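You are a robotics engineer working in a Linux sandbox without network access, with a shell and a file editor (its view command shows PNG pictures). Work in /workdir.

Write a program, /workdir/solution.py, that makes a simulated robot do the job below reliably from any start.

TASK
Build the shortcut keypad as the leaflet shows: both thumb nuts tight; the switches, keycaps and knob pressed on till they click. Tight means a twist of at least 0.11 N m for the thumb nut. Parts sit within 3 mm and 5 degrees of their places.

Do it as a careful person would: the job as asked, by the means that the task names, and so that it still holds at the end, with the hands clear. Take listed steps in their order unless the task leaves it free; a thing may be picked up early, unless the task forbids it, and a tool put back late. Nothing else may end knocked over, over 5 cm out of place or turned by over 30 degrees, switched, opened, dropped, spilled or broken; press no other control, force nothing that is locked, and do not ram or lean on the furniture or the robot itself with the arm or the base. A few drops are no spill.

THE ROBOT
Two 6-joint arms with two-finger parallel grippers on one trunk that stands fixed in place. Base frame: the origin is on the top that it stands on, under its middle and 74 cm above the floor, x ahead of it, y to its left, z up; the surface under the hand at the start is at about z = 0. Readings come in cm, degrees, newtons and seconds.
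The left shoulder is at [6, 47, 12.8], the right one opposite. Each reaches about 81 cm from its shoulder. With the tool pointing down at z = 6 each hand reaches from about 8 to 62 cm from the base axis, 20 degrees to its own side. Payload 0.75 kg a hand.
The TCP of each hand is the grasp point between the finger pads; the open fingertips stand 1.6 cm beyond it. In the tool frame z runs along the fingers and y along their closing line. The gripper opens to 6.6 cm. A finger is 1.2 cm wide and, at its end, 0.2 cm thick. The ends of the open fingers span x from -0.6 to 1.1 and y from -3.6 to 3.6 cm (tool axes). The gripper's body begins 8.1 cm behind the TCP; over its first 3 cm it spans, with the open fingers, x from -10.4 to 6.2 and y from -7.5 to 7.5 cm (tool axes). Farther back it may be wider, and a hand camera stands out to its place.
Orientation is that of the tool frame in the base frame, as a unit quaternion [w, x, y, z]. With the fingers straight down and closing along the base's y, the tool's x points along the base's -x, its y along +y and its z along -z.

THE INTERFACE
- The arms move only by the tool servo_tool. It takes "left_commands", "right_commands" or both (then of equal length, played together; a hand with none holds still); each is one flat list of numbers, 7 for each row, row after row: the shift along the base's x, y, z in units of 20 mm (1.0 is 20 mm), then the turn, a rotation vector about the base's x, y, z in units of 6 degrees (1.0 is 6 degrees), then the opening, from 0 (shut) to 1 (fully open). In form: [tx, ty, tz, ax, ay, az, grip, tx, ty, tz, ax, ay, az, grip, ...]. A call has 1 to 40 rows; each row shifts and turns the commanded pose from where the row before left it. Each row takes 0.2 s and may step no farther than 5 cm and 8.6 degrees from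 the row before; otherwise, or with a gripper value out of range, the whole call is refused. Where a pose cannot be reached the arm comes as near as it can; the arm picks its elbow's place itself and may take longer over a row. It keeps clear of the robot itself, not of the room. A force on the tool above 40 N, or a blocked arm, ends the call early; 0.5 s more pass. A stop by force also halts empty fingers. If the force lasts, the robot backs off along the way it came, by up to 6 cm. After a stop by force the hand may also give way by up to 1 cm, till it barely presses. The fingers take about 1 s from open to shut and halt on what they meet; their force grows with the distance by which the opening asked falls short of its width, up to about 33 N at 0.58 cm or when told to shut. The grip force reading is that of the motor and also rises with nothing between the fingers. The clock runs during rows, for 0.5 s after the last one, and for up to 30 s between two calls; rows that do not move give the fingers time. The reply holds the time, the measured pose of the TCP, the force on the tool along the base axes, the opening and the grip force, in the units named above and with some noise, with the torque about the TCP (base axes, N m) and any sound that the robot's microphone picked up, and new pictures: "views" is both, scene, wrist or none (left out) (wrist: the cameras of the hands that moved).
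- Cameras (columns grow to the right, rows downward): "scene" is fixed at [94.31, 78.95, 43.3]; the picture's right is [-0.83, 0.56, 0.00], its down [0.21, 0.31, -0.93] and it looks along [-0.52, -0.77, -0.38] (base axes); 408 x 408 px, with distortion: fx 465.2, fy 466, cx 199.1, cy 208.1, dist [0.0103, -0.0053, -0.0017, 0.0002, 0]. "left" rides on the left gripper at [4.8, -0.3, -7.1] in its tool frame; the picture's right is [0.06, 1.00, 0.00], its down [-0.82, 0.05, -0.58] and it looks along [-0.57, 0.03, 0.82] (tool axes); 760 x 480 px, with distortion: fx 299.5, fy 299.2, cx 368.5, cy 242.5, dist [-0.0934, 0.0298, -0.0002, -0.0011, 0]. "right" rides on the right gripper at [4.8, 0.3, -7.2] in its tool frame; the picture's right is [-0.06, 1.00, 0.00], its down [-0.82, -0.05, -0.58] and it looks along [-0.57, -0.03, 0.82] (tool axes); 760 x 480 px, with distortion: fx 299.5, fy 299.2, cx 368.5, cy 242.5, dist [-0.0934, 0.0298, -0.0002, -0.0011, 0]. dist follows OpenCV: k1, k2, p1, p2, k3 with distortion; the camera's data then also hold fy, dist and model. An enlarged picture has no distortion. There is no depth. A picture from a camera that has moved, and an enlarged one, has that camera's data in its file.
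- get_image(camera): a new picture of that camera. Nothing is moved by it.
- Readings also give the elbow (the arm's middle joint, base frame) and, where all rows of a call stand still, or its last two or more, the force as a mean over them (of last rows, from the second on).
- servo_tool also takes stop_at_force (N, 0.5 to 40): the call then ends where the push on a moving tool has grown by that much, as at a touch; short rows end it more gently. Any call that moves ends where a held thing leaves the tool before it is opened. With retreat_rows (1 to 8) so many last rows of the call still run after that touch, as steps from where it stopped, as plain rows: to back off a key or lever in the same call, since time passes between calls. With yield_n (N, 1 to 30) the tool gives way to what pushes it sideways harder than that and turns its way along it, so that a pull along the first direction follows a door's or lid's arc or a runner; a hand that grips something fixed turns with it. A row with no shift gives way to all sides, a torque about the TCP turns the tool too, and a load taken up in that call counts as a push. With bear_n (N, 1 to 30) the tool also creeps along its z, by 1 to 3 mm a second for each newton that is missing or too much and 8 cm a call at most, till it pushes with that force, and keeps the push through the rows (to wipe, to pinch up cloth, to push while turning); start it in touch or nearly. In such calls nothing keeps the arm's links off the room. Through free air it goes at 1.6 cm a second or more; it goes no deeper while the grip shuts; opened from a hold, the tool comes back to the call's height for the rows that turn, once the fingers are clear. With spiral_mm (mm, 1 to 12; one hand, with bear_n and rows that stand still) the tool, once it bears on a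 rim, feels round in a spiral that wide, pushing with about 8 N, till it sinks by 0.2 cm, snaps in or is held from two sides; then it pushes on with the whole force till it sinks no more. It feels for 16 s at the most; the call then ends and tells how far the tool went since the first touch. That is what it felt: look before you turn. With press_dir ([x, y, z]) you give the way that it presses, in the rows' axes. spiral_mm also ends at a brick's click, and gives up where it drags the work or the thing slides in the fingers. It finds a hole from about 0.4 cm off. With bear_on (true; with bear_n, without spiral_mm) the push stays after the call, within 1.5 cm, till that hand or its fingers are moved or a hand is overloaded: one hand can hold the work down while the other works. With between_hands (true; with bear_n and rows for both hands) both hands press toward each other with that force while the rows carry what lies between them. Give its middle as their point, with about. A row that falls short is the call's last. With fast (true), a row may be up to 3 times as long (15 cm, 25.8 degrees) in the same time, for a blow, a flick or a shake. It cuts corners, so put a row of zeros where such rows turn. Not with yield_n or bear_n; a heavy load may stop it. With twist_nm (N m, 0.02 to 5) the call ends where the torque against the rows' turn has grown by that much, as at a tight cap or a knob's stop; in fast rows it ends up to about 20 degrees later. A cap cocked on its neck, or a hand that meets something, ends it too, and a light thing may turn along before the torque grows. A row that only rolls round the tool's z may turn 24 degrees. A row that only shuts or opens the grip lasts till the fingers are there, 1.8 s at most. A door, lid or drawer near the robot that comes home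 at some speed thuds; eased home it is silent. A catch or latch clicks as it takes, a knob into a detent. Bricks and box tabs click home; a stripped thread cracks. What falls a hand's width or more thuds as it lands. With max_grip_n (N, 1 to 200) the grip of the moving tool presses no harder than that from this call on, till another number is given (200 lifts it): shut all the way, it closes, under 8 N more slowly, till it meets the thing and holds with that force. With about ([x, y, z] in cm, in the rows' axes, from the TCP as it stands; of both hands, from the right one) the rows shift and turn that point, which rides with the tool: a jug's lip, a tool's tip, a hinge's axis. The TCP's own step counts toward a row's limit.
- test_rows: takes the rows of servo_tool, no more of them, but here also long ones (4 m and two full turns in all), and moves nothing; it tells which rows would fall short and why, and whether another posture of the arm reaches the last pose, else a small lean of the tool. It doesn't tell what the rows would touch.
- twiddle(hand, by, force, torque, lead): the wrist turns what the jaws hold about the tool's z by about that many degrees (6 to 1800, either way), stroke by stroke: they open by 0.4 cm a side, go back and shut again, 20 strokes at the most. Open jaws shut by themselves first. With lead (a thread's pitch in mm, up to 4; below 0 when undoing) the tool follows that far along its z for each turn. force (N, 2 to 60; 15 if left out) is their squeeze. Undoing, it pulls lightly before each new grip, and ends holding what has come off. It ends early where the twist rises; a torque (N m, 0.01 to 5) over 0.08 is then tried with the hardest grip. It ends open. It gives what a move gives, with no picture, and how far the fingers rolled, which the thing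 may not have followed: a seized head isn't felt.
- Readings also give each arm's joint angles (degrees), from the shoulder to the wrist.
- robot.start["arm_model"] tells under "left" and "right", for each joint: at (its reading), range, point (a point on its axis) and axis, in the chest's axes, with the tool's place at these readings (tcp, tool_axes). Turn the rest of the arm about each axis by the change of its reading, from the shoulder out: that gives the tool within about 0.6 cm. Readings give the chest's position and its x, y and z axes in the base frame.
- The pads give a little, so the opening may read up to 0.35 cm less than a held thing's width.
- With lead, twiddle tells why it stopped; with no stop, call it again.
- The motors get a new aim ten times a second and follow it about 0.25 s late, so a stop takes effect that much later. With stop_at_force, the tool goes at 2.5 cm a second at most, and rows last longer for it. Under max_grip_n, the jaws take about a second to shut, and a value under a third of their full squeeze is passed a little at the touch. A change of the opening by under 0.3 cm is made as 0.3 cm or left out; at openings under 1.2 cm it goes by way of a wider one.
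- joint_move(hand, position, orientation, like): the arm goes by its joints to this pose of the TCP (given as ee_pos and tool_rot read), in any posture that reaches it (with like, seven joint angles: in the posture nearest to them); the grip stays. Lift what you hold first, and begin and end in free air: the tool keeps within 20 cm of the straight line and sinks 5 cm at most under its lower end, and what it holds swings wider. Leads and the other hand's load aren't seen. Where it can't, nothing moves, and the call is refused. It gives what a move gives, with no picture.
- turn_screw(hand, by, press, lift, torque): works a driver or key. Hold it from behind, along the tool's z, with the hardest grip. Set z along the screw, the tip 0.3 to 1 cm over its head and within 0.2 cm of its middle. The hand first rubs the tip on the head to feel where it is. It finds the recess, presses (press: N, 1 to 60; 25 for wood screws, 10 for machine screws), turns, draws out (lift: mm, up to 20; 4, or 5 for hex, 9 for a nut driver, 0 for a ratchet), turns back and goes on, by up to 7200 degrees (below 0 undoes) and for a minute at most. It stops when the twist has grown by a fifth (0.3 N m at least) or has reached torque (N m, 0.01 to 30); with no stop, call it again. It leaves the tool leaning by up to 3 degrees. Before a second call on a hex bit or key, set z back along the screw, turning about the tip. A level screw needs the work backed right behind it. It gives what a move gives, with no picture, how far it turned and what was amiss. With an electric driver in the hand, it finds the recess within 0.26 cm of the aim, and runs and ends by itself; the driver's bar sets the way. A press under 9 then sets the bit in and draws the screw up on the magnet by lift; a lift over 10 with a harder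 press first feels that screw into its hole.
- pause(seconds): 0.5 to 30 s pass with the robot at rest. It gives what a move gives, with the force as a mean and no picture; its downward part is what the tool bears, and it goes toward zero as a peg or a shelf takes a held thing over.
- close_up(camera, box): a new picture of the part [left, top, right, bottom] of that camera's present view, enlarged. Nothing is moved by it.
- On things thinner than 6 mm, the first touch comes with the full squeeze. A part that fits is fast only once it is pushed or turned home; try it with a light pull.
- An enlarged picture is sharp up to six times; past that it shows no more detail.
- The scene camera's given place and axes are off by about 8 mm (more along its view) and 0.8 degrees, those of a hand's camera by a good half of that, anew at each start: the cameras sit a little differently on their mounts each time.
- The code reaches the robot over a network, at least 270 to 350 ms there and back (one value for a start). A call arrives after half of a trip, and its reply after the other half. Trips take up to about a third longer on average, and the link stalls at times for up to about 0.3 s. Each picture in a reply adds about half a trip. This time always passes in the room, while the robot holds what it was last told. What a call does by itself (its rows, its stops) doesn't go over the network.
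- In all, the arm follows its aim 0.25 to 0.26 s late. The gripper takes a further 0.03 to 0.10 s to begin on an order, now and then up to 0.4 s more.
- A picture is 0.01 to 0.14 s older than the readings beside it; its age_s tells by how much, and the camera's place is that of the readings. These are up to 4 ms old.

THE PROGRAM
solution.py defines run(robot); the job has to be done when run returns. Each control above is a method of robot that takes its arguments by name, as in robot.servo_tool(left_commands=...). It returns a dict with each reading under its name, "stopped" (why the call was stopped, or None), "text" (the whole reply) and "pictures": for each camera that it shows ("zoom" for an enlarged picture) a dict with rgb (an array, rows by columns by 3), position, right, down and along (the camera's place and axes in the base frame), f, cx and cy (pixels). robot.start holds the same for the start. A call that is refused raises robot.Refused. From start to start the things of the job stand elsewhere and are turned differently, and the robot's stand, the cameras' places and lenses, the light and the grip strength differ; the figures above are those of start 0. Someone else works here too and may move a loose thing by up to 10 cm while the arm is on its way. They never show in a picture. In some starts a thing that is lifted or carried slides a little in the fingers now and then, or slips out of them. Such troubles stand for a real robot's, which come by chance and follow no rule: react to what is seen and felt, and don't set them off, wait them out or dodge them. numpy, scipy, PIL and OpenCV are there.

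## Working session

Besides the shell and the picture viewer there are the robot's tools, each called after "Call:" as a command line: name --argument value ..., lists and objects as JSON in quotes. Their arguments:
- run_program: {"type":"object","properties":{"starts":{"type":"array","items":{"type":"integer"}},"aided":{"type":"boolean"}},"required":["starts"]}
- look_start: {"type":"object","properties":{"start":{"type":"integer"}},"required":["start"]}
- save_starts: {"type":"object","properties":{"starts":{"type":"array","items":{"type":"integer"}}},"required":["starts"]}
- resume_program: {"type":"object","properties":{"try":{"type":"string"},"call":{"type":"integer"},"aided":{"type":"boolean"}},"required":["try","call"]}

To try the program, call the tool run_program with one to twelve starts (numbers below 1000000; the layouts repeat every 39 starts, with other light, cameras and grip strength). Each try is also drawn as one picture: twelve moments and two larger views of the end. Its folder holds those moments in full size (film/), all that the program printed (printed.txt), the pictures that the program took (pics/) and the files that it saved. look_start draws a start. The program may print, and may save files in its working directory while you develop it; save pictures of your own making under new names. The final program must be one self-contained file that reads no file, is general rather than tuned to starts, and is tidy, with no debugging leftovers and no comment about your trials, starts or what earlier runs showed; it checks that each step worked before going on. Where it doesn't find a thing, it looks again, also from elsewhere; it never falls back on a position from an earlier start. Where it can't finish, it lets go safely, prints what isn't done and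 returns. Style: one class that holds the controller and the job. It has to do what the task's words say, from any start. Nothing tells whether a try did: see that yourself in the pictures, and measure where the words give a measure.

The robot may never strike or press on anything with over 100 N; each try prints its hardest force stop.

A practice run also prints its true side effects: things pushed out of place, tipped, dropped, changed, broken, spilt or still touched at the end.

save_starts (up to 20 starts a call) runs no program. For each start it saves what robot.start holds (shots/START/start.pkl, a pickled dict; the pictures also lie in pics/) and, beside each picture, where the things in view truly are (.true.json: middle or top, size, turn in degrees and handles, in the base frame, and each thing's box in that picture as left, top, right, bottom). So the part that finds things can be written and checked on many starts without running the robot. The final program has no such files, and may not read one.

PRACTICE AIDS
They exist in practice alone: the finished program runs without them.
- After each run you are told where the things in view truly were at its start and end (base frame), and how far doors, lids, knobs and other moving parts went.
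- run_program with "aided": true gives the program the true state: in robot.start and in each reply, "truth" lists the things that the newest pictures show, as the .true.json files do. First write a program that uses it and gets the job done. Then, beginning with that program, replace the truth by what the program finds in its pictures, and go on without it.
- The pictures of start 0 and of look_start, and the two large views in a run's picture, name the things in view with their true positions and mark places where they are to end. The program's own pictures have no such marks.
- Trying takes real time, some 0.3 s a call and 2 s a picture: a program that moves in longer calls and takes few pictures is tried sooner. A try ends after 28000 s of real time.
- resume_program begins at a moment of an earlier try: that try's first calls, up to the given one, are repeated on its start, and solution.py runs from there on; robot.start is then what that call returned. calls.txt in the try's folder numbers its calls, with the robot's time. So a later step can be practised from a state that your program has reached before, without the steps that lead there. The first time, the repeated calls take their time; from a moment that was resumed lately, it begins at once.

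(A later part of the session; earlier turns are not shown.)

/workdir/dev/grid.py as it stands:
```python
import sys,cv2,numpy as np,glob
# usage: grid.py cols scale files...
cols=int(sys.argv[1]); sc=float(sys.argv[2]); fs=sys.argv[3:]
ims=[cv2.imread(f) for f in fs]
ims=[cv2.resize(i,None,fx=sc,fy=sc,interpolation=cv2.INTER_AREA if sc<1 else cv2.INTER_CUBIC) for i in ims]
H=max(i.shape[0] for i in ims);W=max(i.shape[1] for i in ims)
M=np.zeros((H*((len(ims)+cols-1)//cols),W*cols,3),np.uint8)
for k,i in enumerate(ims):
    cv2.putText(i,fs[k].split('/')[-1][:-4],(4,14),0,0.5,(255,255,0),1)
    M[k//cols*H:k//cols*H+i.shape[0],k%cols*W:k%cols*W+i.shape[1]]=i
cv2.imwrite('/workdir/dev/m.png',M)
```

```bash
cd /workdir; cat src/c_vision.py src/d_layout.py
```

```text
# ---------------------------------------------------------------- pictures

HUES = dict(purple=(268, 30, 0.37), green=(140, 35, 0.37), red=(0, 17, 0.5), yellow=(47, 14, 0.7), blue=(200, 25, 0.4),
            orange=(26, 12, 0.75), brass=(40, 22, 0.75))


def view_of(picture):
    rgb = cv2.GaussianBlur(picture['rgb'].astype(np.float32) / 255, (0, 0), 0.7)
    lens = np.array([[picture['f'], 0, picture['cx']], [0, picture.get('fy', picture['f']), picture['cy']], [0, 0, 1]])
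    axes = Rotation.from_matrix(np.transpose([picture['right'], picture['down'], picture['along']])).as_matrix()
    return Record(rgb=rgb, hsv=cv2.cvtColor(rgb, cv2.COLOR_RGB2HSV), lens=lens, size=np.array(rgb.shape[1::-1]), maps={}, blockers=[],
                  dist=np.array(picture.get('dist', np.zeros(5)), float), pose=pose(picture['position'], axes))


def likeness(paint, hsv):
    """Grows by about one from the surroundings to a surface of this paint."""
    hue, saturation, value = np.moveaxis(hsv, -1, 0)
    if paint in HUES:
        middle, span, vivid = HUES[paint]
        return (np.clip(2.5 - 1.5 * np.abs(wrap(hue - middle)) / span, 0, 1)
                * np.clip((saturation - 0.22) / (vivid - 0.22), 0, 1) * np.clip(value / 0.06 - 1, 0, 1))
    if paint == 'dark':
        return -1.4 * np.log(value + 0.03)
    if paint == 'grey':
        return np.clip((0.36 - saturation) / 0.15, 0, 1) * np.clip(value / 0.1 - 1, 0, 1)
    return 2 * np.log(value * (1 - saturation) + 0.05)


def paint_map(view, paint):
    if paint not in view.maps:
        view.maps[paint] = likeness(paint, view.hsv).astype(np.float32)
    return view.maps[paint]


def project(view, points):
    """Pixels of points given in the camera's frame."""
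    x, y = (points[:, :2] / np.maximum(points[:, 2:], 0.3)).T
    k1, k2, p1, p2, k3 = view.dist
    r = np.minimum(x * x + y * y, 4)
    scale = 1 + r * (k1 + r * (k2 + r * k3))
    bent = np.c_[x * scale + 2 * p1 * x * y + p2 * (r + 2 * x * x), y * scale + p1 * (r + 2 * y * y) + 2 * p2 * x * y]
    return bent * np.diag(view.lens)[:2] + view.lens[:2, 2]


def rays(view, pixels):
    pixels = np.asarray(pixels, float).reshape(-1, 1, 2)
    plain = cv2.undistortPointsIter(pixels, view.lens, view.dist, None, None, (cv2.TERM_CRITERIA_COUNT, 12, 0))[:, 0]
    return np.c_[plain, np.ones(len(plain))]


def in_frame(view, pixels, border=4):
    return (pixels > border).all(-1) & (pixels < view.size - 1 - border).all(-1)


def lookup(image, pixels):
    pixels = pixels.astype(np.float32)
    return cv2.remap(image, pixels[..., 0], pixels[..., 1], cv2.INTER_LINEAR, borderMode=cv2.BORDER_REPLICATE)


def first_hits(directions, bodies):
    """Depth, body number and paint of the first solid that each ray from the camera meets."""
    depth, owner = np.full(len(directions), np.inf), np.full(len(directions), -1)
    paint = np.full(len(directions), '', 'U8')
    for index, (shape, place) in enumerate(bodies):
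        local, eye = directions @ place[:3, :3], inv(place)[:3, 3]
        for piece in shape:
            if piece.planes is not None:
                slope = piece.planes[:, :3] @ local.T + 1e-12
                reach = -(piece.planes[:, :3] @ eye + piece.planes[:, 3])[:, None] / slope
                enter, leave = np.where(slope < 0, reach, 0).max(0), np.where(slope > 0, reach, np.inf).min(0)
                surface = leave if piece.hollow else enter
                hit = (enter < leave) & (surface < depth)
                depth[hit], owner[hit], paint[hit] = surface[hit], index, piece.paint
    return depth, owner, paint


def outline(view, bodies, others, spacing=5.0):
    """Points along the visible edges of some bodies, with their pixels and outward normals in the picture."""
    parts = []
    for index, (shape, place) in enumerate(bodies):
        eye = inv(place)[:3, 3]
        for piece in shape:
            start, end, first, second, inner = piece.edges.transpose(1, 0, 2)
            front = [((eye - start) * normal).sum(1) > 0 for normal in (first, second)]
            crease = front[0] & front[1] & piece.creases & ((first * second).sum(1) < 0.95)
            use = (front[0] != front[1]) | crease
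            start, end, inner = (carry(place, points[use]) for points in (start, end, inner))
            count = np.clip(norm(project(view, start) - project(view, end), axis=1) / spacing, 1, 80).astype(int)
            k = np.repeat(np.arange(len(start)), count)
            share = (np.arange(len(k)) - np.repeat(np.cumsum(count) - count, count) + 0.5) / count[k]
            parts.append((start[k] + share[:, None] * (end - start)[k], (end - start)[k], inner[k], crease[use][k],
                          *(np.full(len(k), value) for value in (index, piece.planes is None, piece.paint, piece.rough))))
    columns = [np.concatenate(column) for column in zip(*parts)]
    shown = (columns[0][:, 2] > 1) & in_frame(view, project(view, columns[0]))
    if not shown.any():
        return None
    point, along, inner, crease, owner, marked, paint, rough = (column[shown] for column in columns)
    at = project(view, point)
    tangent = project(view, point + 1e-3 * along) - at
    normal = tangent[:, ::-1] * (1, -1) / (norm(tangent, axis=1, keepdims=True) + 1e-12)
    normal *= np.sign(((at - project(view, point + 1e-3 * (inner - point))) * normal).sum(1))[:, None]
    hits = first_hits(rays(view, np.vstack([at - 2.5 * normal, at, at + 3 * normal])), [*bodies, *others])
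    depth, whose, seen = (hit.reshape(3, -1) for hit in hits)
    free = depth > point[:, 2] - 0.05
    keep = free[1] & (whose[0] == owner) & (free[2] | (whose[2] == owner))
    keep &= crease | marked | ((seen[0] == paint) & (seen[2] != paint))
    if not (keep & ~crease).any():
        return None
    return Record(point=point[keep], at=at[keep], normal=normal[keep], paint=paint[keep], crease=crease[keep],
                  slop=(rough * view.lens[0, 0] / point[:, 2])[keep])


def painted(view, samples, pixels):
    found = np.zeros(pixels.shape[:-1], np.float32)
    for paint in set(samples.paint):
        rows = samples.paint == paint
        found[rows] = lookup(paint_map(view, paint), pixels[rows])
    return found


def best_shift(view, samples, reach):
    """The shift of a whole outline that best puts its paints inside it and other colours outside."""
    grid = np.arange(-20, 21) * reach / 20
    shifts = np.stack(np.meshgrid(grid, grid), -1).reshape(-1, 2)
    at, gap = samples.at[:, None] + shifts, (2 + reach / 12) * samples.normal[:, None]
    score = np.clip(painted(view, samples, at - gap) - painted(view, samples, at + gap), -1, 1)[~samples.crease].mean(0)
    score = cv2.GaussianBlur(score.reshape(41, 41), (0, 0), 1).ravel()
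    return shifts[np.argmax(score - 0.04 * (shifts ** 2).sum(1) / reach ** 2)]


def edge_offsets(view, samples, reach):
    """For each outline point: how far along its normal the picture shows a fitting edge, and how clearly."""
    steps = np.arange(-reach - 2.5, reach + 2.51, 0.5)
    at = samples.at[:, None] + steps[:, None] * samples.normal[:, None]
    aside = 1.5 * samples.normal[:, None, ::-1] * (1, -1)
    rgb = sum(lookup(view.rgb, at + k * aside) for k in (-1, 0, 1)) / 3
    like = painted(view, samples, at)
    slope = norm(rgb[:, 6:-2] - rgb[:, 2:-6], axis=2)
    middle = slope[:, 1:-1]
    drop = np.where(samples.crease[:, None], 0.5 * (reach < 5), np.minimum(like[:, :-10] - like[:, 10:], 1))
    peaks = (middle >= slope[:, :-2]) & (middle > slope[:, 2:])
    score = np.sqrt(middle) * drop * peaks * (1 - 0.5 * (steps[5:-5] / reach) ** 2)
    best, rows = score.argmax(1), np.arange(len(score))
    before, peak, after = (slope[rows, best + k] for k in range(3))
    offset = steps[5 + best] + 0.25 * np.clip((before - after) / (before - 2 * peak + after - 1e-9), -1, 1)
    return offset, np.clip(score[rows, best] / 0.2, 0, 1) * (score[rows, best] > 0.04)


def fit(view, group, guess, spread, others=(), search=0, reaches=(12, 8, 5, 3, 2.5, 2), prior=None):
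    """Lays a rigid group of (shape, place) onto the picture's edges; all poses are in the camera's frame.

    spread tells how far the prior may be off, in cm and degrees along the group's axes. The result's share is the
    part of the outline that the picture confirms.
    """
    prior = guess if prior is None else prior
    stiffness = np.diag(1 / np.r_[spread[:3], np.radians(spread[3:])] ** 2)
    place = guess
    for reach in (0,) * bool(search) + tuple(reaches):
        samples = outline(view, [(shape, place @ at) for shape, at in group], others)
        if samples is None:
            return Record(pose=guess, share=0.0, count=0, samples=None)
        if reach:
            offset, trust = edge_offsets(view, samples, reach + round(np.median(samples.slop)))
        else:
            offset, trust = samples.normal @ best_shift(view, samples, search), np.ones(len(samples.at))
        goal, local = samples.at + offset[:, None] * samples.normal, carry(inv(place), samples.point)
        scale, softening = (max(reach / 3, 0.6) + samples.slop, 2 if reach < 5 else 1) if reach else (4, 0)

        def miss(frame):
            return ((project(view, carry(frame, local)) - goal) * samples.normal).sum(1)

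        for _ in range(4):
            errors = miss(place)
            slopes = np.transpose([(miss(stepped(place, change)) - errors) / 1e-4 for change in np.eye(6) * 1e-4])
            weight = trust / (1 + (errors / scale) ** 2) ** softening / (2 * scale) ** 2
            curvature = slopes.T * weight @ slopes + stiffness
            pull = slopes.T @ (weight * errors) + stiffness @ between(prior, place)
            place = stepped(place, -np.linalg.solve(curvature, pull))
    samples.good = (trust > 0) & (np.abs(miss(place)) < 1.2 + samples.slop)
    return Record(pose=place, share=samples.good[~samples.crease].mean(), count=int(samples.good.sum()), samples=samples,
                  doubt=np.sqrt(np.diag(inv(curvature))))


def clear_of_fingers(view):
    """A picture that is 1 wherever the camera sees past its own fingers."""
    if 'clear' not in view.maps:
        clear = np.ones(view.size[::-1], np.float32)
        for shape, place in view.blockers:
            for piece in shape:
                points = carry(place, np.linspace(piece.points[:, None], piece.points, 8).reshape(-1, 3))
                pixels = project(view, points[(norm(points[:, :2], axis=1) < 2 * points[:, 2])])
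                if len(pixels):
                    cv2.fillConvexPoly(clear, cv2.convexHull(pixels.astype(np.int32)), 0)
        view.maps['clear'] = clear
    return view.maps['clear']


def scan(view, group, middle, radius, yaws, step):
    """Slides a group's outline over a level patch of the room. Gives the few places that suit it best."""
    to_camera, rows = inv(view.pose), []
    grid = np.stack(np.meshgrid(*[np.arange(-7, 8) * step] * 2, [0]), -1).reshape(-1, 3)
    count = np.ceil(radius / step / 15 - 0.5)
    for tile in product(*[np.arange(-count, count + 1) * 15 * step] * 2, [0]):
        for yaw in yaws:
            centre = np.add(middle, tile)
            samples = outline(view, [(shape, to_camera @ flat(*centre, yaw) @ at) for shape, at in group], [], 4)
            if samples is None:
                continue
            use = np.flatnonzero(~samples.crease)
            use = use[::len(use) // 70 + 1]
            probes, normal = Record(paint=samples.paint[use]), samples.normal[use, None]
            points = samples.point[use, None] + grid @ to_camera[:3, :3].T
            at = project(view, points.reshape(-1, 3)).reshape(len(use), -1, 2)
            gap = normal * (1.5 + np.abs(((at - samples.at[use, None]) * normal).sum(2)).max(1) / 18)[:, None, None]
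            seen = lookup(clear_of_fingers(view), at + gap) * lookup(clear_of_fingers(view), at - gap) * in_frame(view, at)
            contrast = np.clip(painted(view, probes, at - gap) - painted(view, probes, at + gap), -1, 1)
            score = (contrast * seen).sum(0) / np.maximum(seen.sum(0), max(0.7 * len(use), 20))
            rows.append(np.c_[score, centre + grid, np.full(len(grid), yaw)])
    rows, spots = np.vstack([np.zeros((0, 5)), *rows]), []
    rows = rows[(rows[:, 0] > 0.12) & (norm(rows[:, 1:4] - middle, axis=1) < radius)]
    while len(rows) and len(spots) < 7:
        best = rows[rows[:, 0].argmax()]
        spots.append(flat(*best[1:]))
        rows = rows[norm(rows[:, 1:3] - best[1:3], axis=1) > 6 * step]
    return spots
# ---------------------------------------------------------------- room on the bench (for one pose or arrays of them)

REACH = 59.3
HAND_BALLS = np.array([(0.3, 3.4, 1.3, 0.5), (0.3, -3.4, 1.3, 0.5), (0, 3.5, -4, 2.5), (0, -3.5, -4, 2.5), (0, 5.5, -10, 2.5),
                       (0, -5.5, -10, 2.5), (-8, 0, -10, 3.2), (4.5, 0, -9.5, 2.8), (0, 0, -HAND_LENGTH, 4)])
HAND_FLOOR = np.array([(x, y * half, z) for x, half, z in ((-10.4, 3, -8.1), (-7, 3, -8.1), (-3, 7.5, -8.1), (3, 7.5, -8.1), (6.4, 3, -6))
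                       for y in (-1, 0, 1)])
BENCH_TURNS = np.arange(-90, 46, 7.5)
CASE_RIM = np.array([(x, y, 0) for x in np.linspace(-10.2, 10.2, 13) for y in (-2.7, 2.7)])


def spread_out(frames, points):
    return points @ np.swapaxes(frames[..., :3, :3], -1, -2) + frames[..., None, :3, 3]


def off_leaflet(leaflet, points):
    """How far points lie outside the leaflet, whose frame is at the left end of its front edge."""
    x, y, z = np.moveaxis(carry(inv(leaflet), points), -1, 0)
    outside = np.stack([np.abs(x + 21) - 21, np.maximum(0.454 * z - 0.891 * y, np.maximum(z - 26.5, y - 19.3))])
    return norm(np.maximum(outside, 0), axis=0) + np.minimum(outside.max(0), 0)


def off_tray(tray, points):
    outside = np.abs(carry(inv(tray), points)[..., :2]) - (10.8, 9.8)
    return norm(np.maximum(outside, 0), axis=-1) + np.minimum(outside.max(-1), 0) - 1.2


def leeway(shoulder, leaflet, tools):
    """What an arm has to spare at these tool poses: the least of its reach, its wrist's roll and its gap to the leaflet."""
    balls = spread_out(tools, HAND_BALLS[:, :3])
    wrist = balls[..., -1, :] - shoulder
    waist, rise, _ = arm_angles(wrist)
    outward = UPPER_ARM[0] * np.cos(rise) + UPPER_ARM[2] * np.sin(rise)
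    elbow = np.stack([outward * np.cos(waist), outward * np.sin(waist),
                      UPPER_ARM[2] * np.cos(rise) - UPPER_ARM[0] * np.sin(rise)], -1)
    links = shoulder + np.concatenate([np.linspace(0.6 * elbow, elbow, 3, axis=-2), np.linspace(elbow, wrist, 6, axis=-2)], -2)
    hinge = 1.8 * np.stack([-np.sin(waist), np.cos(waist), 0 * waist], -1)  # the forearm is wider next to the elbow
    links = np.concatenate([links, shoulder + np.stack([0.9 * elbow + 0.1 * wrist + side * hinge for side in (-1, 1)], -2)], -2)
    roll = wrap(np.degrees(np.arctan2(-tools[..., 0, 1], tools[..., 1, 1]) - waist))
    gap = np.minimum(off_leaflet(leaflet, links).min(-1) - 3.5, (off_leaflet(leaflet, balls) - HAND_BALLS[:, 3]).min(-1))
    return np.min([REACH - norm(wrist, axis=-1), (ROLL_LIMIT - np.abs(roll)) / 3, 1.5 * gap], 0)


def bench_grid(leaflet):
    """Places for the case, in rows along the leaflet's front edge."""
    along, across = np.arange(-48.0, 26), np.arange(-36, 16, 0.5)
    places = np.tile([flat(yaw=angle) for angle in BENCH_TURNS], (len(along), len(across), 1, 1, 1))
    places[..., 0, 3], places[..., 1, 3] = along[:, None, None], across[:, None]
    return leaflet @ places


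def travel_costs(tolls, fees, start):
    """For each hold and each cell of a grid: the least sum of tolls for the cells passed and fees for the holds taken."""
    costs = np.full(tolls.shape, np.inf)
    while True:
        resting = costs.min(0)
        resting[start] = 0
        better = np.minimum(resting + fees, minimum_filter(costs, (1, 3, 3, 3), mode='nearest') + tolls)
        if (better == costs).all():
            return costs
        costs = better


def first_leg(costs, fees, start, goal):
    """Traces the cheapest way back from a goal. Gives its first hold and the cells passed with that."""
    resting, cells, hold = costs.min(0), [goal], None
    while cells[-1] != start:
        here = cells[-1]
        if hold is None or costs[hold][here] >= resting[here] + fees[hold][here]:
            hold, cells = np.argmin([layer[here] for layer in costs]), [here]
        near = np.clip(np.add(here, list(product((-1, 0, 1), repeat=3))), 0, np.array(resting.shape) - 1)
        cells.append(tuple(near[np.argmin(costs[hold][tuple(near.T)] + 0.02 * norm(near - start, axis=1))]))
    return hold, tuple(np.transpose(cells[::-1]))
```

```bash
cd /workdir; cat src/b_shapes.py; cat dev/lib.py dev/tr.sh dev/sb.sh dev/mk.sh; ls; ls runs 2>/dev/null | tail -15
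```

```text
# ---------------------------------------------------------------- shapes: lists of convex solids and flat marks

def oblong(length, width, z, x=0.0, y=0.0):
    return np.array([(x + a * length / 2, y + b * width / 2, z) for a, b in ((1, 1), (-1, 1), (-1, -1), (1, -1))])


def circle(diameter, z, x=0.0, y=0.0, sides=24):
    angle = (np.arange(sides) + 0.5) * 2 * np.pi / sides
    return np.c_[x + diameter / 2 * np.cos(angle), y + diameter / 2 * np.sin(angle), np.full(sides, float(z))]


def rounded(length, width, radius, z):
    corner = circle(2 * radius, z, sides=16)
    return corner + np.sign(corner) * (length / 2 - radius, width / 2 - radius, 0)


def solid(paint, *rings, creases=False, hollow=False, silent=False, rough=0.0):
    """The hull of some rings, from which the true surface departs by rough.

    Each edge holds its ends, its two faces' normals and a point on its inner side.
    """
    points = np.vstack(rings)
    hull = ConvexHull(points)
    normals = hull.equations[:, :3]
    edges = [(*points[np.delete(corners, k)], normals[i], normals[j], points.mean(0))
             for i, (corners, neighbours) in enumerate(zip(hull.simplices, hull.neighbors))
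             for k, j in enumerate(neighbours) if i < j and normals[i] @ normals[j] < 0.9999]
    return Record(paint=paint, planes=np.unique(hull.equations.round(5), axis=0), points=points, creases=creases,
                  hollow=hollow, rough=rough, edges=np.array(edges)[:0 if silent else None])


def block(paint, xs, ys, zs, **options):
    return solid(paint, [(x, y, z) for x in xs for y in ys for z in zs], **options)


def mark(paint, ring, hole=False, creases=False):
    middle = ring.mean(0)
    edges = [(a, b, UP, UP * creases, a + b - middle if hole else middle) for a, b in zip(ring, np.roll(ring, -1, 0))]
    return Record(paint=paint, planes=None, points=ring, creases=creases, rough=0.0, edges=np.array(edges))


STUDS = ((8.6, 0.5), (-8.6, 0.5))
KEYS = dict(red=-5.4, yellow=-3.0, green=-0.6, blue=1.8)
KEY_PITCH, DIAL = 2.4, 5.08
STUD_TOP, PLATE_TOP, TRAY_FLOOR = 3.2, 2.3, 0.45


def case_shape():
    pieces = [block('purple', (-10.18, 10.18), (-2.685, 2.685), (0.2, 0.45))]
    for x, y in STUDS:
        end = np.sign(x)
        pieces += [block('purple', (end * 9.81, end * 10.18), (-2.685, 2.685), (0.2, 1.8), creases=True),
                   block('purple', (end * 5.56, end * 5.87), (-1.15, 1.15), (0.45, 1), creases=True),
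                   solid('purple', circle(1.4, 0.45, x, y, 12), circle(1.4, 1.6, x, y, 12)),
                   solid('grey', *(circle(d, z, x, y, 12) for d, z in ((0.62, 1.6), (0.62, 2.98), (0.38, STUD_TOP))))]
        for side in (-1, 1):
            pieces += [block('purple', (end * 1.61, end * 9.81), (side * 2.315, side * 2.685), (0.2, 1.8), creases=True),
                       block('purple', (end * 3.61, end * 5.56), (side * 0.84, side * 1.15), (0.45, 1), creases=True)]
    return pieces


def board_shape():
    return [block('green', (-9.58, 9.58), (-2.13, 2.13), (0, 0.16)),
            *(mark('green', circle(0.69, 0.16, x, y, 12), hole=True) for x, y in STUDS),
            *(mark('green', circle(0.3, 0.16, x, 0, 8), hole=True) for x in KEYS.values()),
            solid('grey', oblong(1.2, 1.2, 0.16, DIAL), oblong(1.2, 1.2, 0.9, DIAL), silent=True),
            solid('grey', circle(0.6, 0.9, DIAL, 0, 12), circle(0.6, 1.78, DIAL, 0, 12), silent=True)]


def plate_shape():
    return [block('white', (-10.2, 10.2), (-2.695, 2.695), (0, 0.5), silent=True), mark('white', oblong(20.4, 5.39, 0.5)),
            *(mark('white', oblong(1.425, 1.425, 0.5, x), hole=True) for x in (*KEYS.values(), DIAL)),
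            *(mark('white', circle(0.68, 0.5, x, y, 12), hole=True) for x, y in STUDS)]


def finger_shape(side):
    """One finger about its inner face: the blade that shows as an outline, and the knuckle that only hides things."""
    blade = np.vstack([oblong(1.0, 0.175, 1.6, 0.333, 0.08), oblong(4.96, 2.61, -5.4, -0.29, 2.025)])
    knuckle = [(x, y, z) for x in (-3, 2.3) for y, z in ((1.3, -1.2), (4, -2), (5, -7), (1.3, -7))]
    return [solid('dark', blade * (1, side, 1)), solid('dark', np.multiply(knuckle, (1, side, 1)), silent=True)]


FINGERS = {side: finger_shape(side) for side in (-1, 1)}
SHAPES = dict(
    case=case_shape(), board=board_shape(), plate=plate_shape(),
    weight=[solid('brass', oblong(11, 1.6, 0), oblong(11, 1.6, 0.94), oblong(10.88, 1.48, 1.0))],
    tray=[solid('grey', rounded(23.4, 21.4, 1.27, 0), rounded(24, 22, 1.27, 1.16), hollow=True)],
    leaflet=[solid('grey', oblong(42, 19.3, 0, -21, 9.65), oblong(42, 0.2, 26.5, -21, 13.6))],
    nut=[solid('dark', circle(2.43, 0.4), circle(2.43, 1.4), rough=0.07)],
    knob=[solid('orange', circle(2.4, 0), circle(2.4, 1.6), circle(2.2, 1.7), rough=0.05)],
    switch=[solid('dark', oblong(1.35, 1.35, 0), oblong(1.35, 1.35, 0.5)),
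            solid('dark', oblong(1.558, 1.558, 0.5), oblong(1.558, 1.558, 0.834), oblong(1.243, 1.243, 1.105), creases=True),
            mark('red', oblong(0.72, 0.72, 1.13)), block('red', (-0.2, 0.2), (-0.2, 0.2), (1.1, 1.5), silent=True)],
    **{colour: [solid(colour, oblong(1.766, 1.766, 0), oblong(1.766, 1.766, 0.79), oblong(1.446, 1.446, 1.172), creases=True)]
       for colour in KEYS})
FALLEN_SHAPES = dict(SHAPES, switch=[solid('dark', oblong(1.1, 1.1, 0), oblong(1.39, 1.39, 0.15), oblong(1.39, 1.39, 0.5), creases=True),
                                     *SHAPES['switch'][1:]])  # the bevel of its foot shows only when it has fallen


def hiding(shape):
    """A shape that covers what lies behind it but has no outline of its own to be fitted."""
    return [Record(**{**vars(piece), 'edges': piece.edges[:0]}) for piece in shape]


def tipped(shape, angle):
    """A shape turned over about y, with its frame again in the middle under it."""
    rotation = turn((0, np.radians(angle), 0))
    points = corners(shape) @ rotation.T
    shift = -np.array([points[:, 0].min() + points[:, 0].max(), 0, 2 * points[:, 2].min()]) / 2
    return [Record(**{**vars(piece), 'points': piece.points @ rotation.T + shift,
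                      'planes': None if piece.planes is None else piece.planes @ inv(pose(shift, rotation)),
                      'edges': piece.edges @ rotation.T + np.outer((1, 1, 0, 0, 1), shift)}) for piece in shape]


def corners(shape):
    return np.vstack([piece.points for piece in shape])


def jaws(tool, opening):
    return [(shape, tool @ flat(0, side * opening / 2)) for side, shape in FINGERS.items()]


import glob
exec(''.join(open(f).read() for f in sorted(glob.glob('/workdir/src/[a-f]_*.py')))+open('/workdir/src/dev_hooks.py').read())
import json
def rv(run, n):
    """view n of a run"""
    vs = sorted(glob.glob(f'/workdir/runs/{run}/v*.pkl')); ps = [p for p in sorted(glob.glob(f'/workdir/runs/{run}/pics/*.png'), key=lambda p: int(os.path.basename(p).split('_')[0])) if not os.path.basename(p).startswith('000_')]
    i = vs.index(f'/workdir/runs/{run}/v{n:04d}.pkl'); v = Record(**pickle.load(open(vs[i], 'rb')))
    v.rgb = cv2.GaussianBlur(cv2.imread(ps[i - len(vs)])[..., ::-1].astype(np.float32) / 255, (0, 0), 0.7); v.hsv = cv2.cvtColor(v.rgb, cv2.COLOR_RGB2HSV); v.maps = {}
    return v
def views(run): return [int(p[-8:-4]) for p in sorted(glob.glob(f'/workdir/runs/{run}/v*.pkl'))]
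#!/bin/bash
# tr.sh run from to [grep -v pattern]
awk -v a=$2 -v b=$3 '{ if ($1+0==$1) n=$1; if (n>=a && n<=b) print }' /workdir/runs/$1/trace.txt | sed 's/from \[[^]]*\] //; s/-0\.00/0/g; s/ 0\.00/ 0/g; s/\.00\b//g; s/\b0\./\./g; s/  */ /g' | grep -v "${4:-zzz}" | cut -c1-${W:-200}
#!/bin/bash
# sb.sh run pattern nth before after
f=/workdir/runs/$1/trace.txt; n=$(grep -n "$2" $f | sed -n "${3}p" | cut -d: -f1)
sed -n $((n-$4)),$((n+${5:-0}))p $f | grep -v "${X:-level \[\|@\|choose_grasp}" | sed 's/from \[[^]]*\] //; s/-0\.00/0/g; s/ 0\.00/ 0/g; s/\.00\b//g; s/\b0\./\./g; s/  */ /g' | cut -c1-${W:-175}
#!/bin/bash
# usage: mk.sh ['python lines']  -> solution.py with dev hooks ;  mk.sh final -> clean file
cd /workdir/src
if [ "$1" = final ]; then cat [a-f]_*.py > ../solution.py; else (cat [a-f]_*.py dev_hooks.py x_log.py; printf '%s\n' "$@") > ../solution.py; fi
python3 -m py_compile ../solution.py && wc -l ../solution.py
__pycache__
dev
pics
runs
shots
solution.py
src
start0
039_start48
039_start50
039_start55
040_start130
040_start131
040_start132
040_start133
040_start134
040_start135
040_start136
040_start137
040_start138
040_start139
040_start140
040_start141
```

```bash
cd /workdir; grep -n "shift_case\|route" runs/040_start136/trace.txt | cut -c1-220 | head -30; echo; grep -n "shift_case\|route" runs/040_start130/trace.txt | cut -c1-220 | head -30; cat src/x_log.py
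```

```text
252: 134  294.2   shift_case right [-3.31 0.00 2.12 -0.00 -18.00 180.00] (31, 4, 4) 0.30
472: 332  641.8   shift_case left [3.31 0.00 2.12 0.00 18.00 0.00] (3, 4, 4) 0.30
721: 528  978.9   shift_case left [0.86 0.00 2.09 0.00 20.00 0.00] (17, 4, 4) 0.30

235:  99  240.9   shift_case right [-3.31 0.00 2.12 -0.00 -18.00 180.00] (26, 4, 4) 0.30
615: 403  814.4   shift_case left [0.86 0.00 2.09 0.00 20.00 0.00] (60, 4, 4) 3.50

# ================= tracing wrapper
TRUE = dict(case='keypad case', weight='brass weight', board='keypad board', plate='switch plate', nut='thumb nut', switch='key switch',
            knob='volume knob', leaflet='leaflet', tray='tray', **{c: c + ' keycap' for c in KEYS})
def name_of(shape):
    return next((n if isinstance(n, str) else '%s@%d' % n for n, s in SHAPES.items() if s is shape), 'jaws')
def fmt(a): return '[' + ' '.join('%.2f' % x for x in np.ravel(a)) + ']'
DEPTH = [0]; KNOWN = {}; FITS = []; CUR = {}
def flush_view():
    if CUR.get('view') is not None:
        v, n = CUR['view'], CUR['n']
        cv2.imwrite(f'v{n:04d}.jpg', draw(v, *FITS), [1, 85])
        d = {k: x for k, x in vars(v).items() if k not in ('rgb', 'hsv', 'maps', 'arm')}
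        d.update(arm=CUR['arm'], pic=n, fits=[(f.name, f.pose, f.guess) for f in FITS])
        pickle.dump(d, open(f'v{n:04d}.pkl', 'wb'))
    FITS.clear(); CUR.clear()
TRACE = open('trace.txt', 'w'); say = print
def print(*a, **k):
    say(*a, file=TRACE, flush=True)
    if not str(a[0]).startswith(('==', '   !')): say(*a)
def out(b, *a): say('%4d %6.1f' % (len(LOG), b.reply['t']), ' ' * DEPTH[0], *a, file=TRACE, flush=True)
def brief(x):
    if isinstance(x, Record): return getattr(x, 'name', 'view')
    if isinstance(x, np.ndarray): return fmt(xyzt(x)) if x.shape == (4, 4) else fmt(x) if x.size < 7 else str(x.shape)
    if isinstance(x, (list, tuple)): return '(' + ','.join(brief(y) for y in x) + ')' if len(x) < 4 and not any(isinstance(y, (list, tuple)) for y in x) else '..'
    return '%.2f' % x if isinstance(x, float) else str(x)
def traced(name, result=False):
    f = getattr(KeypadBuilder, name)
    def g(b, *a, **k):
        if not result: out(b, name, *map(brief, a))
        DEPTH[0] += 1
        try: r = f(b, *a, **k)
        finally: DEPTH[0] -= 1
        if result: out(b, name, *map(brief, a), '->', brief(r))
        return r
    setattr(KeypadBuilder, name, g)
for _n in 'survey square_up find_part pick bring_case shift_case lay_in press_on screw_on start_nut set_down recover lower_on press_with_tips snug_up release tumble'.split(): traced(_n)
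for _n in 'find_large find_leaflet spot_part choose_grasp is_seated stroke_for is_centred study'.split(): traced(_n, True)
def truth_near(b, name, place):
    if not b.robot.truth: return ''
    name = name.split('@')[0] if isinstance(name, str) else name[0]
    KNOWN.update(things(b.robot.truth))
    c = [t for n, ts in KNOWN.items() if n.endswith(TRUE.get(name, '?')) for t in ts]
    if not c: return ''
    p = carry(place, (-21, 9.65, 0)) if name == 'leaflet' else place[:3, 3]
    t = min(c, key=lambda t: norm(np.subtract(t['centre'][:2], p[:2])))
    return f"true {t['centre']} {t['yaw']} {t['tilt']} d {fmt(p[:2] - t['centre'][:2])}"
def hook():
    K = KeypadBuilder; look, locate, level, move, settle, roll, refit, mount, clasp = K.look, K.locate, K.level, K.move, K.settle, K.roll, K.refit_load, K.mount, K.clasp
    fit0 = fit
    def fit1(view, group, guess, *a, **k):
        f = fit0(view, group, guess, *a, **k); f.name = '+'.join(name_of(s) for s, _ in group[:3]); f.guess = guess
        if view is CUR.get('view') and not (len(a) == 5 and a[3] == (8, 5, 3, 2.5, 2)): FITS.append(f)
        return f
    globals()['fit'] = fit1
    def look1(b, arm, *a, **k):
        flush_view(); v = look(b, arm, *a, **k); CUR.update(view=v, n=len(LOG), arm=copy.deepcopy(arm)); return v
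    def locate1(b, view, group, guess, *a, **k):
        f = locate(view, group, guess, *a, **k)
        if FITS and view is CUR.get('view'): FITS[-1] = f
        if f.share < .3 and f.name != 'case' and len(FITS) > 2: return f
        if '@' in f.name and f.share < .65: return f
        out(b, '. fit', f.name, fmt(xyzt(f.place)), 'from', fmt(xyzt(guess)[[0, 1, 2, 5]]), 'share %.2f n %d' % (f.share, f.count), truth_near(b, name_of(group[0][0]), f.place)); return f
    def level1(b, view, *a, **k):
        f = level(b, view, *a, **k)
        if f.levelled: out(b, '.   level', fmt(xyzt(f.place)), 'twist', fmt(np.degrees(view.arm.twist)), 'lift %.2f' % view.arm.lift)
        return f
    def refit1(b, view, slack):
        r = refit(b, view, slack); f = FITS[-1]; l = view.arm.load
        out(b, '. held', l.name, r, 'share %.2f n %d' % (f.share, f.count), 'moved', fmt(six(inv(f.guess) @ f.pose)), 'at', fmt(xyzt(b.tool(view.arm) @ l.at)), truth_near(b, l.name, b.tool(view.arm) @ l.at)); return r
    ERR = []
    def move1(b, arm, *goals, **k):
        move(b, arm, *goals, **k); e = dsix(goals[-1], b.tool(arm))
        if ERR: ERR.append(e)
        else: out(b, '> mv', arm.name[0], fmt(xyzt(goals[-1])), 'err', fmt(e), 'F', b.reply[arm.name + '_contact_force'], 'sp %.1f' % b.spare(arm, goals[-1]),
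                  *(['load z %.2f' % (b.tool(arm) @ arm.load.at)[2, 3]] if arm.load else []))
    def settle1(b, arm, goal, *a, **k):
        ERR[:] = [dsix(goal, b.tool(arm))]
        try: ok = settle(b, arm, goal, *a, **k)
        finally: es = ERR[:]; ERR.clear()
        out(b, '> st', arm.name[0], fmt(xyzt(goal)), ok, ' '.join('(%.1f %.1f %.1f %.1f)' % tuple(e[[0, 1, 2, 5]] * [10, 10, 10, 1]) for e in es[1:]), 'F', b.reply[arm.name + '_contact_force'], 'sp %.1f' % b.spare(arm, goal)); return ok
    def roll1(b, arm, angle, *a, **k):
        r = roll(b, arm, angle, *a, **k)
        out(b, '> roll', '%.0f %.1f' % (angle, r), fmt(xyzt(b.tool(arm))), 'twist %.3f' % b.twist(arm), 'F', b.reply[arm.name + '_contact_force'], 'op', b.opening(arm), b.started); return r
    def clasp1(b, arm, name, place):
        try: clasp(b, arm, name, place)
        finally: out(b, 'clasp', name, b.opening(arm), 'F', b.reply[arm.name + '_contact_force'])
    def mount1(b, *step):
        if len(b.mounted) >= STOP_AFTER: raise SystemExit
        save_state(b, 'before %s %d' % (step[0], len(b.mounted))); mount(b, *step)
    K.look, K.locate, K.level, K.move, K.settle, K.roll, K.refit_load, K.mount, K.clasp = look1, locate1, level1, move1, settle1, roll1, refit1, mount1, clasp1
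hook()
TRAYS = {}
STOP_AFTER = 99; RESUME = None
def experiment(robot):
    if robot.truth: KNOWN.update(things(robot.truth))
    b = load_state(robot, RESUME) if RESUME else KeypadBuilder(robot)
    if RESUME: b.survey = lambda: None; done = list(b.mounted); m = b.mount; b.mount = lambda *s: None if s in done else m(*s)
    try: b.build()
    except SystemExit: pass
    finally: flush_view()
    save_state(b, 'end'); print('mounted', len(b.mounted), 'cpu %.0f' % time.process_time())
```

```bash
cd /workdir; W=190 dev/tr.sh 040_start136 520 560 'zzz' | head -70; grep -n "find_leaflet\|find_large" runs/040_start136/trace.txt | cut -c1-200; ls runs/040_start136 | grep -v "^v0" | head -30
```

```text
 520 970.0 > mv r [35.44 -15 4.38 -.80 .36 137.58] err [-.01 .02 .19 .04 .19 -.02] F [-6.9, -10.1, 3.9] sp 3.0
 520 970.0 snug_up right (-8.60,.50) 240
 521 972.0 > mv r [35.43 -14.98 4.02 -2.09 1.19 137.56] err [0 .03 .53 .47 -.29 .12] F [-9.1, -9.6, 8.4] sp 2.9
 522 973.0 > roll 15 14.1 [35.43 -14.94 4.55 -1.99 1.17 123.65] twist .132 F [-9.2, -10.3, 7.8] op 2.22 {(8.6, .5): np.float64(2188.7000000000003), (-8.6, .5): np.float64(2153.0)}
 523 974.1 > roll 4 3.9 [35.43 -14.94 4.54 -2.11 1.16 119.75] twist .187 F [-6.6, -6.5, 9.9] op 2.22 {(8.6, .5): np.float64(2188.7000000000003), (-8.6, .5): np.float64(2167.1)}
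 524 975.1 > roll 4 3.9 [35.43 -14.94 4.54 -2.14 1.10 116] twist .280 F [-8.3, -8.6, 8.7] op 2.22 {(8.6, .5): np.float64(2188.7000000000003), (-8.6, .5): np.float64(2171.0)}
 526 978.9 > mv r [35.44 -14.92 8.13 -2.25 1.32 115.26] err [.01 .03 .07 .06 .09 .06] F [.0, -.1, -.9] sp 6.6
 527 978.9 . fit case+plate+jaws [36.94 -6.60 .02 .28 .05 82.23] share .93 n 177 
 527 978.9 . level [36.95 -6.64 0 0 0 82.23] twist [-4.06 .27 -.42] lift -.15
 528 978.9 . fit nut [35.27 -15.05 2.38 -.20 .05 82.23] share .99 n 156 
 528 978.9 is_seated right nut [-8.60 .50 0 0 0 0] 2.30 -> True
== state 528 before switch 5 t 978.9
 528 978.9 bring_case 3
 528 978.9 shift_case left [.86 0 2.09 0 20 0] (17, 4, 4) .30
 529 988.7 > mv r [42.33 -36 16.60 0 0 0] err [.02 .05 .37 .27 -.46 .17] F [-2.0, -.7, -1.1] sp 14.5
 530 994.1 > mv l [37.06 -5.79 10.09 -19.82 2.70 82.23] err [.09 .11 -.47 .46 .19 -.11] F [7.5, -10.4, 1.0] sp 1.0
 531 994.1 . fit case+plate+jaws [37.15 -5.30 .07 .13 .14 85.19] share .99 n 251 
 531 994.1 . level [37.18 -5.33 0 0 0 85.19] twist [.71 -2.15 1.11] lift .35
 532 997.7 > mv l [37.25 -4.47 6.09 -19.93 1.68 85.19] err [0 .21 .06 .02 .03 .33] F [-3.8, 5.8, -1.6] sp 3.2
 533 997.7 . fit case+plate+jaws [37.11 -5.29 -.01 -.13 .01 85.24] share .97 n 264 
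 533 997.7 . level [37.11 -5.27 0 0 0 85.24] twist [.79 -2.04 1.10] lift .36
 534 1000.4 > st l [37.18 -4.42 4.29 -19.93 1.66 85.24] True (-.4 -.3 -1.6 -.1) F [-.8, 1.5, -1.5] sp 3.6
 535 1002.6 > st l [37.18 -4.42 2.09 -19.93 1.66 85.24] True (-.7 .8 1.0 -.1) F [-.3, 1.2, .1] sp 3.0
 536 1004.5 clasp case 5.21 F [-5.7, 7.1, .6]
 536 1004.5 > st l [37.10 -4.35 2.52 -20.11 1.67 85.10] True F [-5.7, 7.1, .6] sp 3.2
 537 1006.5 > mv l [36.85 -4.55 2.52 -20.12 1.48 85.64] err [-.05 .03 -.29 .16 .11 .03] F [.3, -.2, -.9] sp 2.9 load z .01
 538 1008.7 > mv l [36.95 -1.57 2.52 -20.14 -1.16 93.14] err [-.26 -.09 -.30 .18 .05 -.29] F [-1.3, .0, -.8] sp 2.7 load z 0
 539 1011.1 > mv l [37.17 1.42 2.52 -20.14 -1.16 93.14] err [-.12 .06 -.28 .15 .11 -.14] F [2.3, -3.8, .1] sp 2.7 load z .02
 540 1013.3 > mv l [37.39 4.41 2.52 -20.14 -1.16 93.14] err [.08 0 -.24 .05 .25 -.01] F [.6, -.8, -1.9] sp 2.7 load z .06
 541 1015.7 > mv l [37.11 7.44 2.52 -20.14 -1.16 93.14] err [-.05 -.09 -.16 -.06 .07 .09] F [5.5, -6.2, -2.0] sp 2.0 load z .14
 542 1018.1 > mv l [36.83 10.47 2.52 -20.14 -1.16 93.14] err [.10 .10 .20 .01 -.10 .29] F [-1.4, 1.9, -4.4] sp 1.4 load z .50
 542 1018.1 > st l [36.83 10.47 2.42 -20.14 -1.16 93.14] True F [-1.4, 1.9, -4.4] sp 1.3
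 543 1020.1 > mv l [36.83 10.47 2.12 -20.14 -1.16 93.14] err [.08 .04 .15 -.14 -.27 .31] F [1.5, 2.7, 9.8] sp 1.1 load z .05
 543 1020.1 release left 6
 545 1025.0 > mv l [36.86 10.45 8.30 -20.36 -1.42 93.24] err [.11 .09 .69 -.72 -.46 -.10] F [-1.7, .8, -.8] sp 5.3
 546 1025.0 . fit case+plate+jaws [38.25 9.49 .36 -.13 -.08 97.77] share .74 n 191 
 546 1025.0 . level [38.24 9.51 0 0 0 97.77] twist [.81 -1.89 1.10] lift .01
 546 1025.0 press_on switch -5.40
 546 1025.0 find_part left switch
 547 1031.0 > mv l [51.59 17 16.39 -20 0 90] err [-.11 0 -.16 -.16 .16 -.03] F [-.4, 1.4, -1.6] sp 3.5
 548 1031.0 . fit tray [51.77 19.08 -.15 .34 -.26 92.91] share .99 n 162 
 548 1031.0 . level [51.69 18.98 0 0 0 92.91] twist [.39 -1.86 1.11] lift .17
 548 1031.0 . fit switch [51.02 16.47 .45 .03 0 92.78] share 1 n 24 
 548 1031.0 . fit switch [50.54 26.43 .47 -.02 .01 92.85] share .95 n 32 
 548 1031.0 . fit switch [50.78 21.46 .45 -.01 0 93.36] share 1 n 34 
 548 1031.0 . fit switch [51.27 11.46 .47 -.02 0 92.61] share 1 n 32 
 548 1031.0 . fit switch [40.08 14.24 .46 .01 .02 93.29] share .33 n 9 
 548 1031.0 spot_part view switch [51.69 18.98 .45] 22 -> [50.78 21.46 .45 0 0 93.36]
 548 1031.0 choose_grasp left switch [50.78 21.46 .45 0 0 93.36] ([38.97 4.16 1.82 0 0 97.77],[38.97 4.16 6 0 0 97.77]) -> ([50.78 21.46 .45 0 0 93.36],[.33 0 2.15 0 0 0])
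 548 1031.0 pick left switch [50.78 21.46 .45 0 0 93.36] [.33 0 2.15 0 0 0]
 549 1034.8 > mv l [50.76 21.79 7.60 0 0 93.36] err [.09 -.13 .11 -.37 -.43 .02] F [-4.1, 2.2, -1.8] sp 5.9
 550 1034.8 . fit tray [51.68 19.21 .08 -.06 -.01 93.47] share .89 n 76 
 550 1034.8 . level [51.68 19.21 0 0 0 93.47] twist [.43 -1.81 1.11] lift .10
 550 1034.8 . fit switch [50.75 21.64 .47 -.03 .02 93.17] share .97 n 55 
 551 1034.8 . fit switch [50.72 21.65 .50 .40 .06 93.37] share .89 n 296 
 552 1038.4 > mv l [50.70 21.98 4.65 0 0 93.37] err [.10 .01 -.21 .01 .09 -.07] F [-2.2, .9, -2.6] sp 6.8
 553 1038.4 . fit switch [50.75 21.67 .47 .06 .03 93.37] share .85 n 72 
 554 1038.4 . fit switch [50.73 21.70 .45 .80 .23 93.31] share .77 n 282 
 555 1041.6 > mv l [50.71 22.03 2.60 0 0 93.31] err [.10 -.02 .03 -.15 -.08 .07] F [2.7, -1.4, 2.7] sp 7.2
 555 1041.6 > st l [50.71 22.03 2.60 0 0 93.31] True F [2.7, -1.4, 2.7] sp 7.2
 556 1043.2 clasp switch 1.45 F [3.4, -1.9, 6.5]
 557 1045.6 > mv l [50.71 22.03 7.10 0 0 93.31] err [.11 .03 -.08 .01 .08 -.09] F [-2.2, 1.2, -1.8] sp 6.2 load z 4.88
 558 1045.6 . held switch True share .86 n 203 moved [.04 .01 .01 -.04 -.39 .41] at [50.82 21.78 4.89 .55 .15 93.55] 
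 559 1050.4 > mv l [38.95 4.45 8.12 -.54 -.10 97.44] err [-.03 0 .21 -.32 .05 .15] F [-5.0, 7.1, -2.7] sp 3.5 load z 6.21
 560 1050.4 . held switch True share .91 n 56 moved [-.01 -.01 0 .02 -.01 0] at [38.95 4.13 6.21 -.32 .07 97.92] 
 560 1050.4 . fit case+plate+jaws [38.36 9.61 .27 1.68 -.39 97.69] share .75 n 121 
 560 1050.4 . level [38.31 9.37 0 0 0 97.69] twist [-.91 -2.89 1.13] lift -.03
10:   3   10.5   find_large right tray .. ([48.00 -41.50 0.00 -0.00 -0.00 78.00],[50.00 -26.50 0.00 -0.00 -0.00 90.00]) -90.00 -> [53.41 -33.70 0.00 -0.00 -0.00 76.40]
23:   8   25.9   find_large left tray .. ([46.00 13.50 0.00 -0.00 -0.00 96.00],[50.00 26.50 0.00 -0.00 -0.00 90.00]) 90.00 -> [51.72 19.13 0.00 -0.00 -0.00 91.97]
47:  12   36.5   find_leaflet -> [32.63 11.89 0.00 -0.00 -0.00 85.78]
57:  15   45.6   find_large right case .. ([48.00 -13.00 0.00 -0.00 -0.00 78.00],[52.49 -7.20 0.00 -0.00 -0.00 90.00]) 70.00 -> [51.50 -7.69 0.00 -0.00 -0.00 73.70]
calls.txt
film
film.png
log.pkl
pics
printed.txt
solution.py
state015.pkl
state047.pkl
state078.pkl
state1019.pkl
state1205.pkl
state134.pkl
state332.pkl
state528.pkl
state939.pkl
state974.pkl
trace.txt
v1006.jpg
v1006.pkl
v1010.jpg
v1010.pkl
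v1018.jpg
v1018.pkl
v1019.jpg
v1019.pkl
v1021.jpg
v1021.pkl
v1023.jpg
v1023.pkl
```

```bash
cd /workdir/dev; python3 grid.py 2 1 ../runs/040_start136/v0531.jpg ../runs/040_start136/v0533.jpg ../runs/040_start136/v0546.jpg ../runs/040_start136/v0548.jpg; sed -n 1,60p ../runs/040_start136/trace.txt | grep -v "^.*fit .* share 0\.[0-5]" | sed 's/from \[[^]]*\] //; s/-0\.00/0/g; s/ 0\.00/ 0/g; s/  */ /g' | cut -c1-170; cat ../runs/040_start136/printed.txt | head -30
```

```text
 0 0.0 survey
 1 5.9 > mv l [42.33 36.00 16.60 0 0 0] err [-0.37 0.22 -0.12 -0.57 0.80 -0.11] F [0.2, 0.2, 0.3] sp 14.5
 2 10.5 > mv r [48.00 -39.36 16.39 20.00 0 -90.00] err [-0.04 0.03 -0.12 -0.96 0.74 -0.45] F [2.5, 0.0, 0.4] sp 11.7
 3 10.5 . fit tray [52.95 -32.58 0.72 4.11 1.65 76.40] share 1.00 n 136 
 3 10.5 . fit tray [54.20 -26.66 0.89 3.15 -1.45 76.19] share 0.68 n 84 
 3 10.5 . fit tray [52.95 -32.58 0.72 4.11 1.65 76.40] share 1.00 n 136 
 3 10.5 . level [53.41 -33.70 0 0 0 76.40] twist [-4.34 -0.89 0] lift -0.43
 3 10.5 find_large right tray .. ([48.00 -41.50 0 0 0 78.00],[50.00 -26.50 0 0 0 90.00]) -90.00 -> [53.41 -33.70 0 0 0 76.40]
 3 10.5 square_up right
 4 15.3 > mv r [34.19 -41.85 15.84 14.94 -1.05 -90.32] err [-0.20 -0.18 0.44 0.16 -0.47 0.04] F [2.3, -1.0, 2.2] sp 23.6
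 5 15.3 . fit tray [53.59 -33.55 0.07 0.07 -0.45 76.14] share 0.76 n 67 
 5 15.3 . level [53.47 -33.57 0 0 0 76.14] twist [-4.33 -0.43 0.02] lift -0.33
 6 21.2 > mv r [42.33 -36.00 16.60 0 0 0] err [0.05 0.09 -0.09 0.91 1.09 0.55] F [-4.6, -1.2, -2.3] sp 14.5
 7 25.9 > mv l [46.00 11.36 16.39 -20.00 0 90.00] err [0.28 -0.11 -0.46 2.35 1.09 0.14] F [3.3, -2.6, 2.6] sp 5.2
 8 25.9 . fit tray [51.19 19.40 -0.25 0.96 1.87 91.97] share 0.98 n 147 
 8 25.9 . fit tray [51.19 19.40 -0.25 0.96 1.88 91.97] share 0.98 n 147 
 8 25.9 . level [51.72 19.13 0 0 0 91.97] twist [0.54 -2.04 0] lift 0.21
 8 25.9 find_large left tray .. ([46.00 13.50 0 0 0 96.00],[50.00 26.50 0 0 0 90.00]) 90.00 -> [51.72 19.13 0 0 0 91.97]
 8 25.9 square_up left
 9 30.6 > mv l [35.81 20.54 16.14 -18.60 -0.81 90.03] err [0.09 0.03 -0.40 0.15 0.36 0.19] F [3.4, -2.6, -0.8] sp 7.3
 10 30.6 . fit tray [51.50 18.92 0.06 -0.41 -0.32 91.71] share 0.98 n 95 
 10 30.6 . level [51.42 19.04 0 0 0 91.71] twist [0.63 -1.53 0] lift 0.25
 11 36.5 > mv l [37.04 17.00 18.26 0 28.00 0] err [-0.04 0.01 0.05 -0.03 0.01 0.13] F [1.8, -1.6, 2.6] sp 3.9
 12 36.5 . fit tray [51.67 19.37 0.42 0.61 -0.44 92.98] share 0.97 n 126 
 12 36.5 . level [51.53 19.18 0 0 0 92.98] twist [-0.11 -1.63 1.12] lift -0.04
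 12 36.5 . fit leaflet [32.63 11.89 0 -0.01 0.03 85.78] share 0.99 n 87 
 12 36.5 . fit leaflet [32.39 8.54 0 0 0 85.77] share 0.60 n 48 
 12 36.5 . fit leaflet [32.63 11.88 0 0.01 0 85.77] share 0.99 n 87 
 12 36.5 . fit leaflet [32.63 11.88 0 0 0.01 85.77] share 0.99 n 87 
 12 36.5 . fit leaflet [32.17 5.64 0 0.01 -0.01 85.77] share 0.62 n 46 
 12 36.5 find_leaflet -> [32.63 11.89 0 0 0 85.78]
 13 41.8 > mv l [42.33 36.00 16.60 0 0 0] err [0.18 -0.13 0.09 -0.01 0.30 -0.03] F [5.7, -1.3, 1.0] sp 14.5
 14 45.6 > mv r [45.38 -20.21 16.60 0 0 70.00] err [0.01 -0.07 -0.18 -0.24 0.78 -0.05] F [-9.8, -5.8, -4.3] sp 6.1
 15 45.6 . fit case [51.49 -8.04 -0.40 -1.22 0.04 73.70] share 0.93 n 273 
 15 45.6 . fit case [51.49 -8.04 -0.41 -1.21 0.06 73.70] share 0.93 n 273 
 15 45.6 . level [51.50 -7.69 0 0 0 73.70] twist [-3.36 -1.16 -0.49] lift -0.20
 15 45.6 find_large right case .. ([48.00 -13.00 0 0 0 78.00],[52.49 -7.20 0 0 0 90.00]) 70.00 -> [51.50 -7.69 0 0 0 73.70]
== state 15 before weight 0 t 45.6
 15 45.6 bring_case 0
 15 45.6 lay_in weight
Setback with the key switch: the key switch does not go onto its seat.
Setback with the key switch: the key switch does not go onto its seat.
Setback with the key switch: the key switch is not where it was expected.
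Setback with the key switch: the key switch is not where it seemed to be.
Setback with the key switch: the key switch is not where it seemed to be.
Setback with the key switch: the key switch is not where it seemed to be.
Setback with the key switch: the key switch is not where it seemed to be.
Setback with the key switch: the fingers do not get down beside the key switch.
Setback with the key switch: the fingers do not get down beside the key switch.
Setback with the key switch: the fingers do not get down beside the key switch.
Setback with the key switch: the key switch is not where it seemed to be.
Setback with the key switch: the fingers do not get down beside the key switch.
Setback with the key switch: the key switch is not where it was expected.
Setback with the key switch: the fingers do not get down beside the key switch.
Setback with the key switch: the key switch is not where it was expected.
Setback with the key switch: the key switch is not where it was expected.
Setback with the key switch: the key switch is not where it was expected.
Setback with the key switch: the key switch is not where it was expected.
Setback with the key switch: the key switch is not where it seemed to be.
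Stopped, as the key switch could not be mounted. Not mounted: key switch, red keycap, yellow keycap, green keycap, blue keycap, knob.
mounted 8 cpu 321
```

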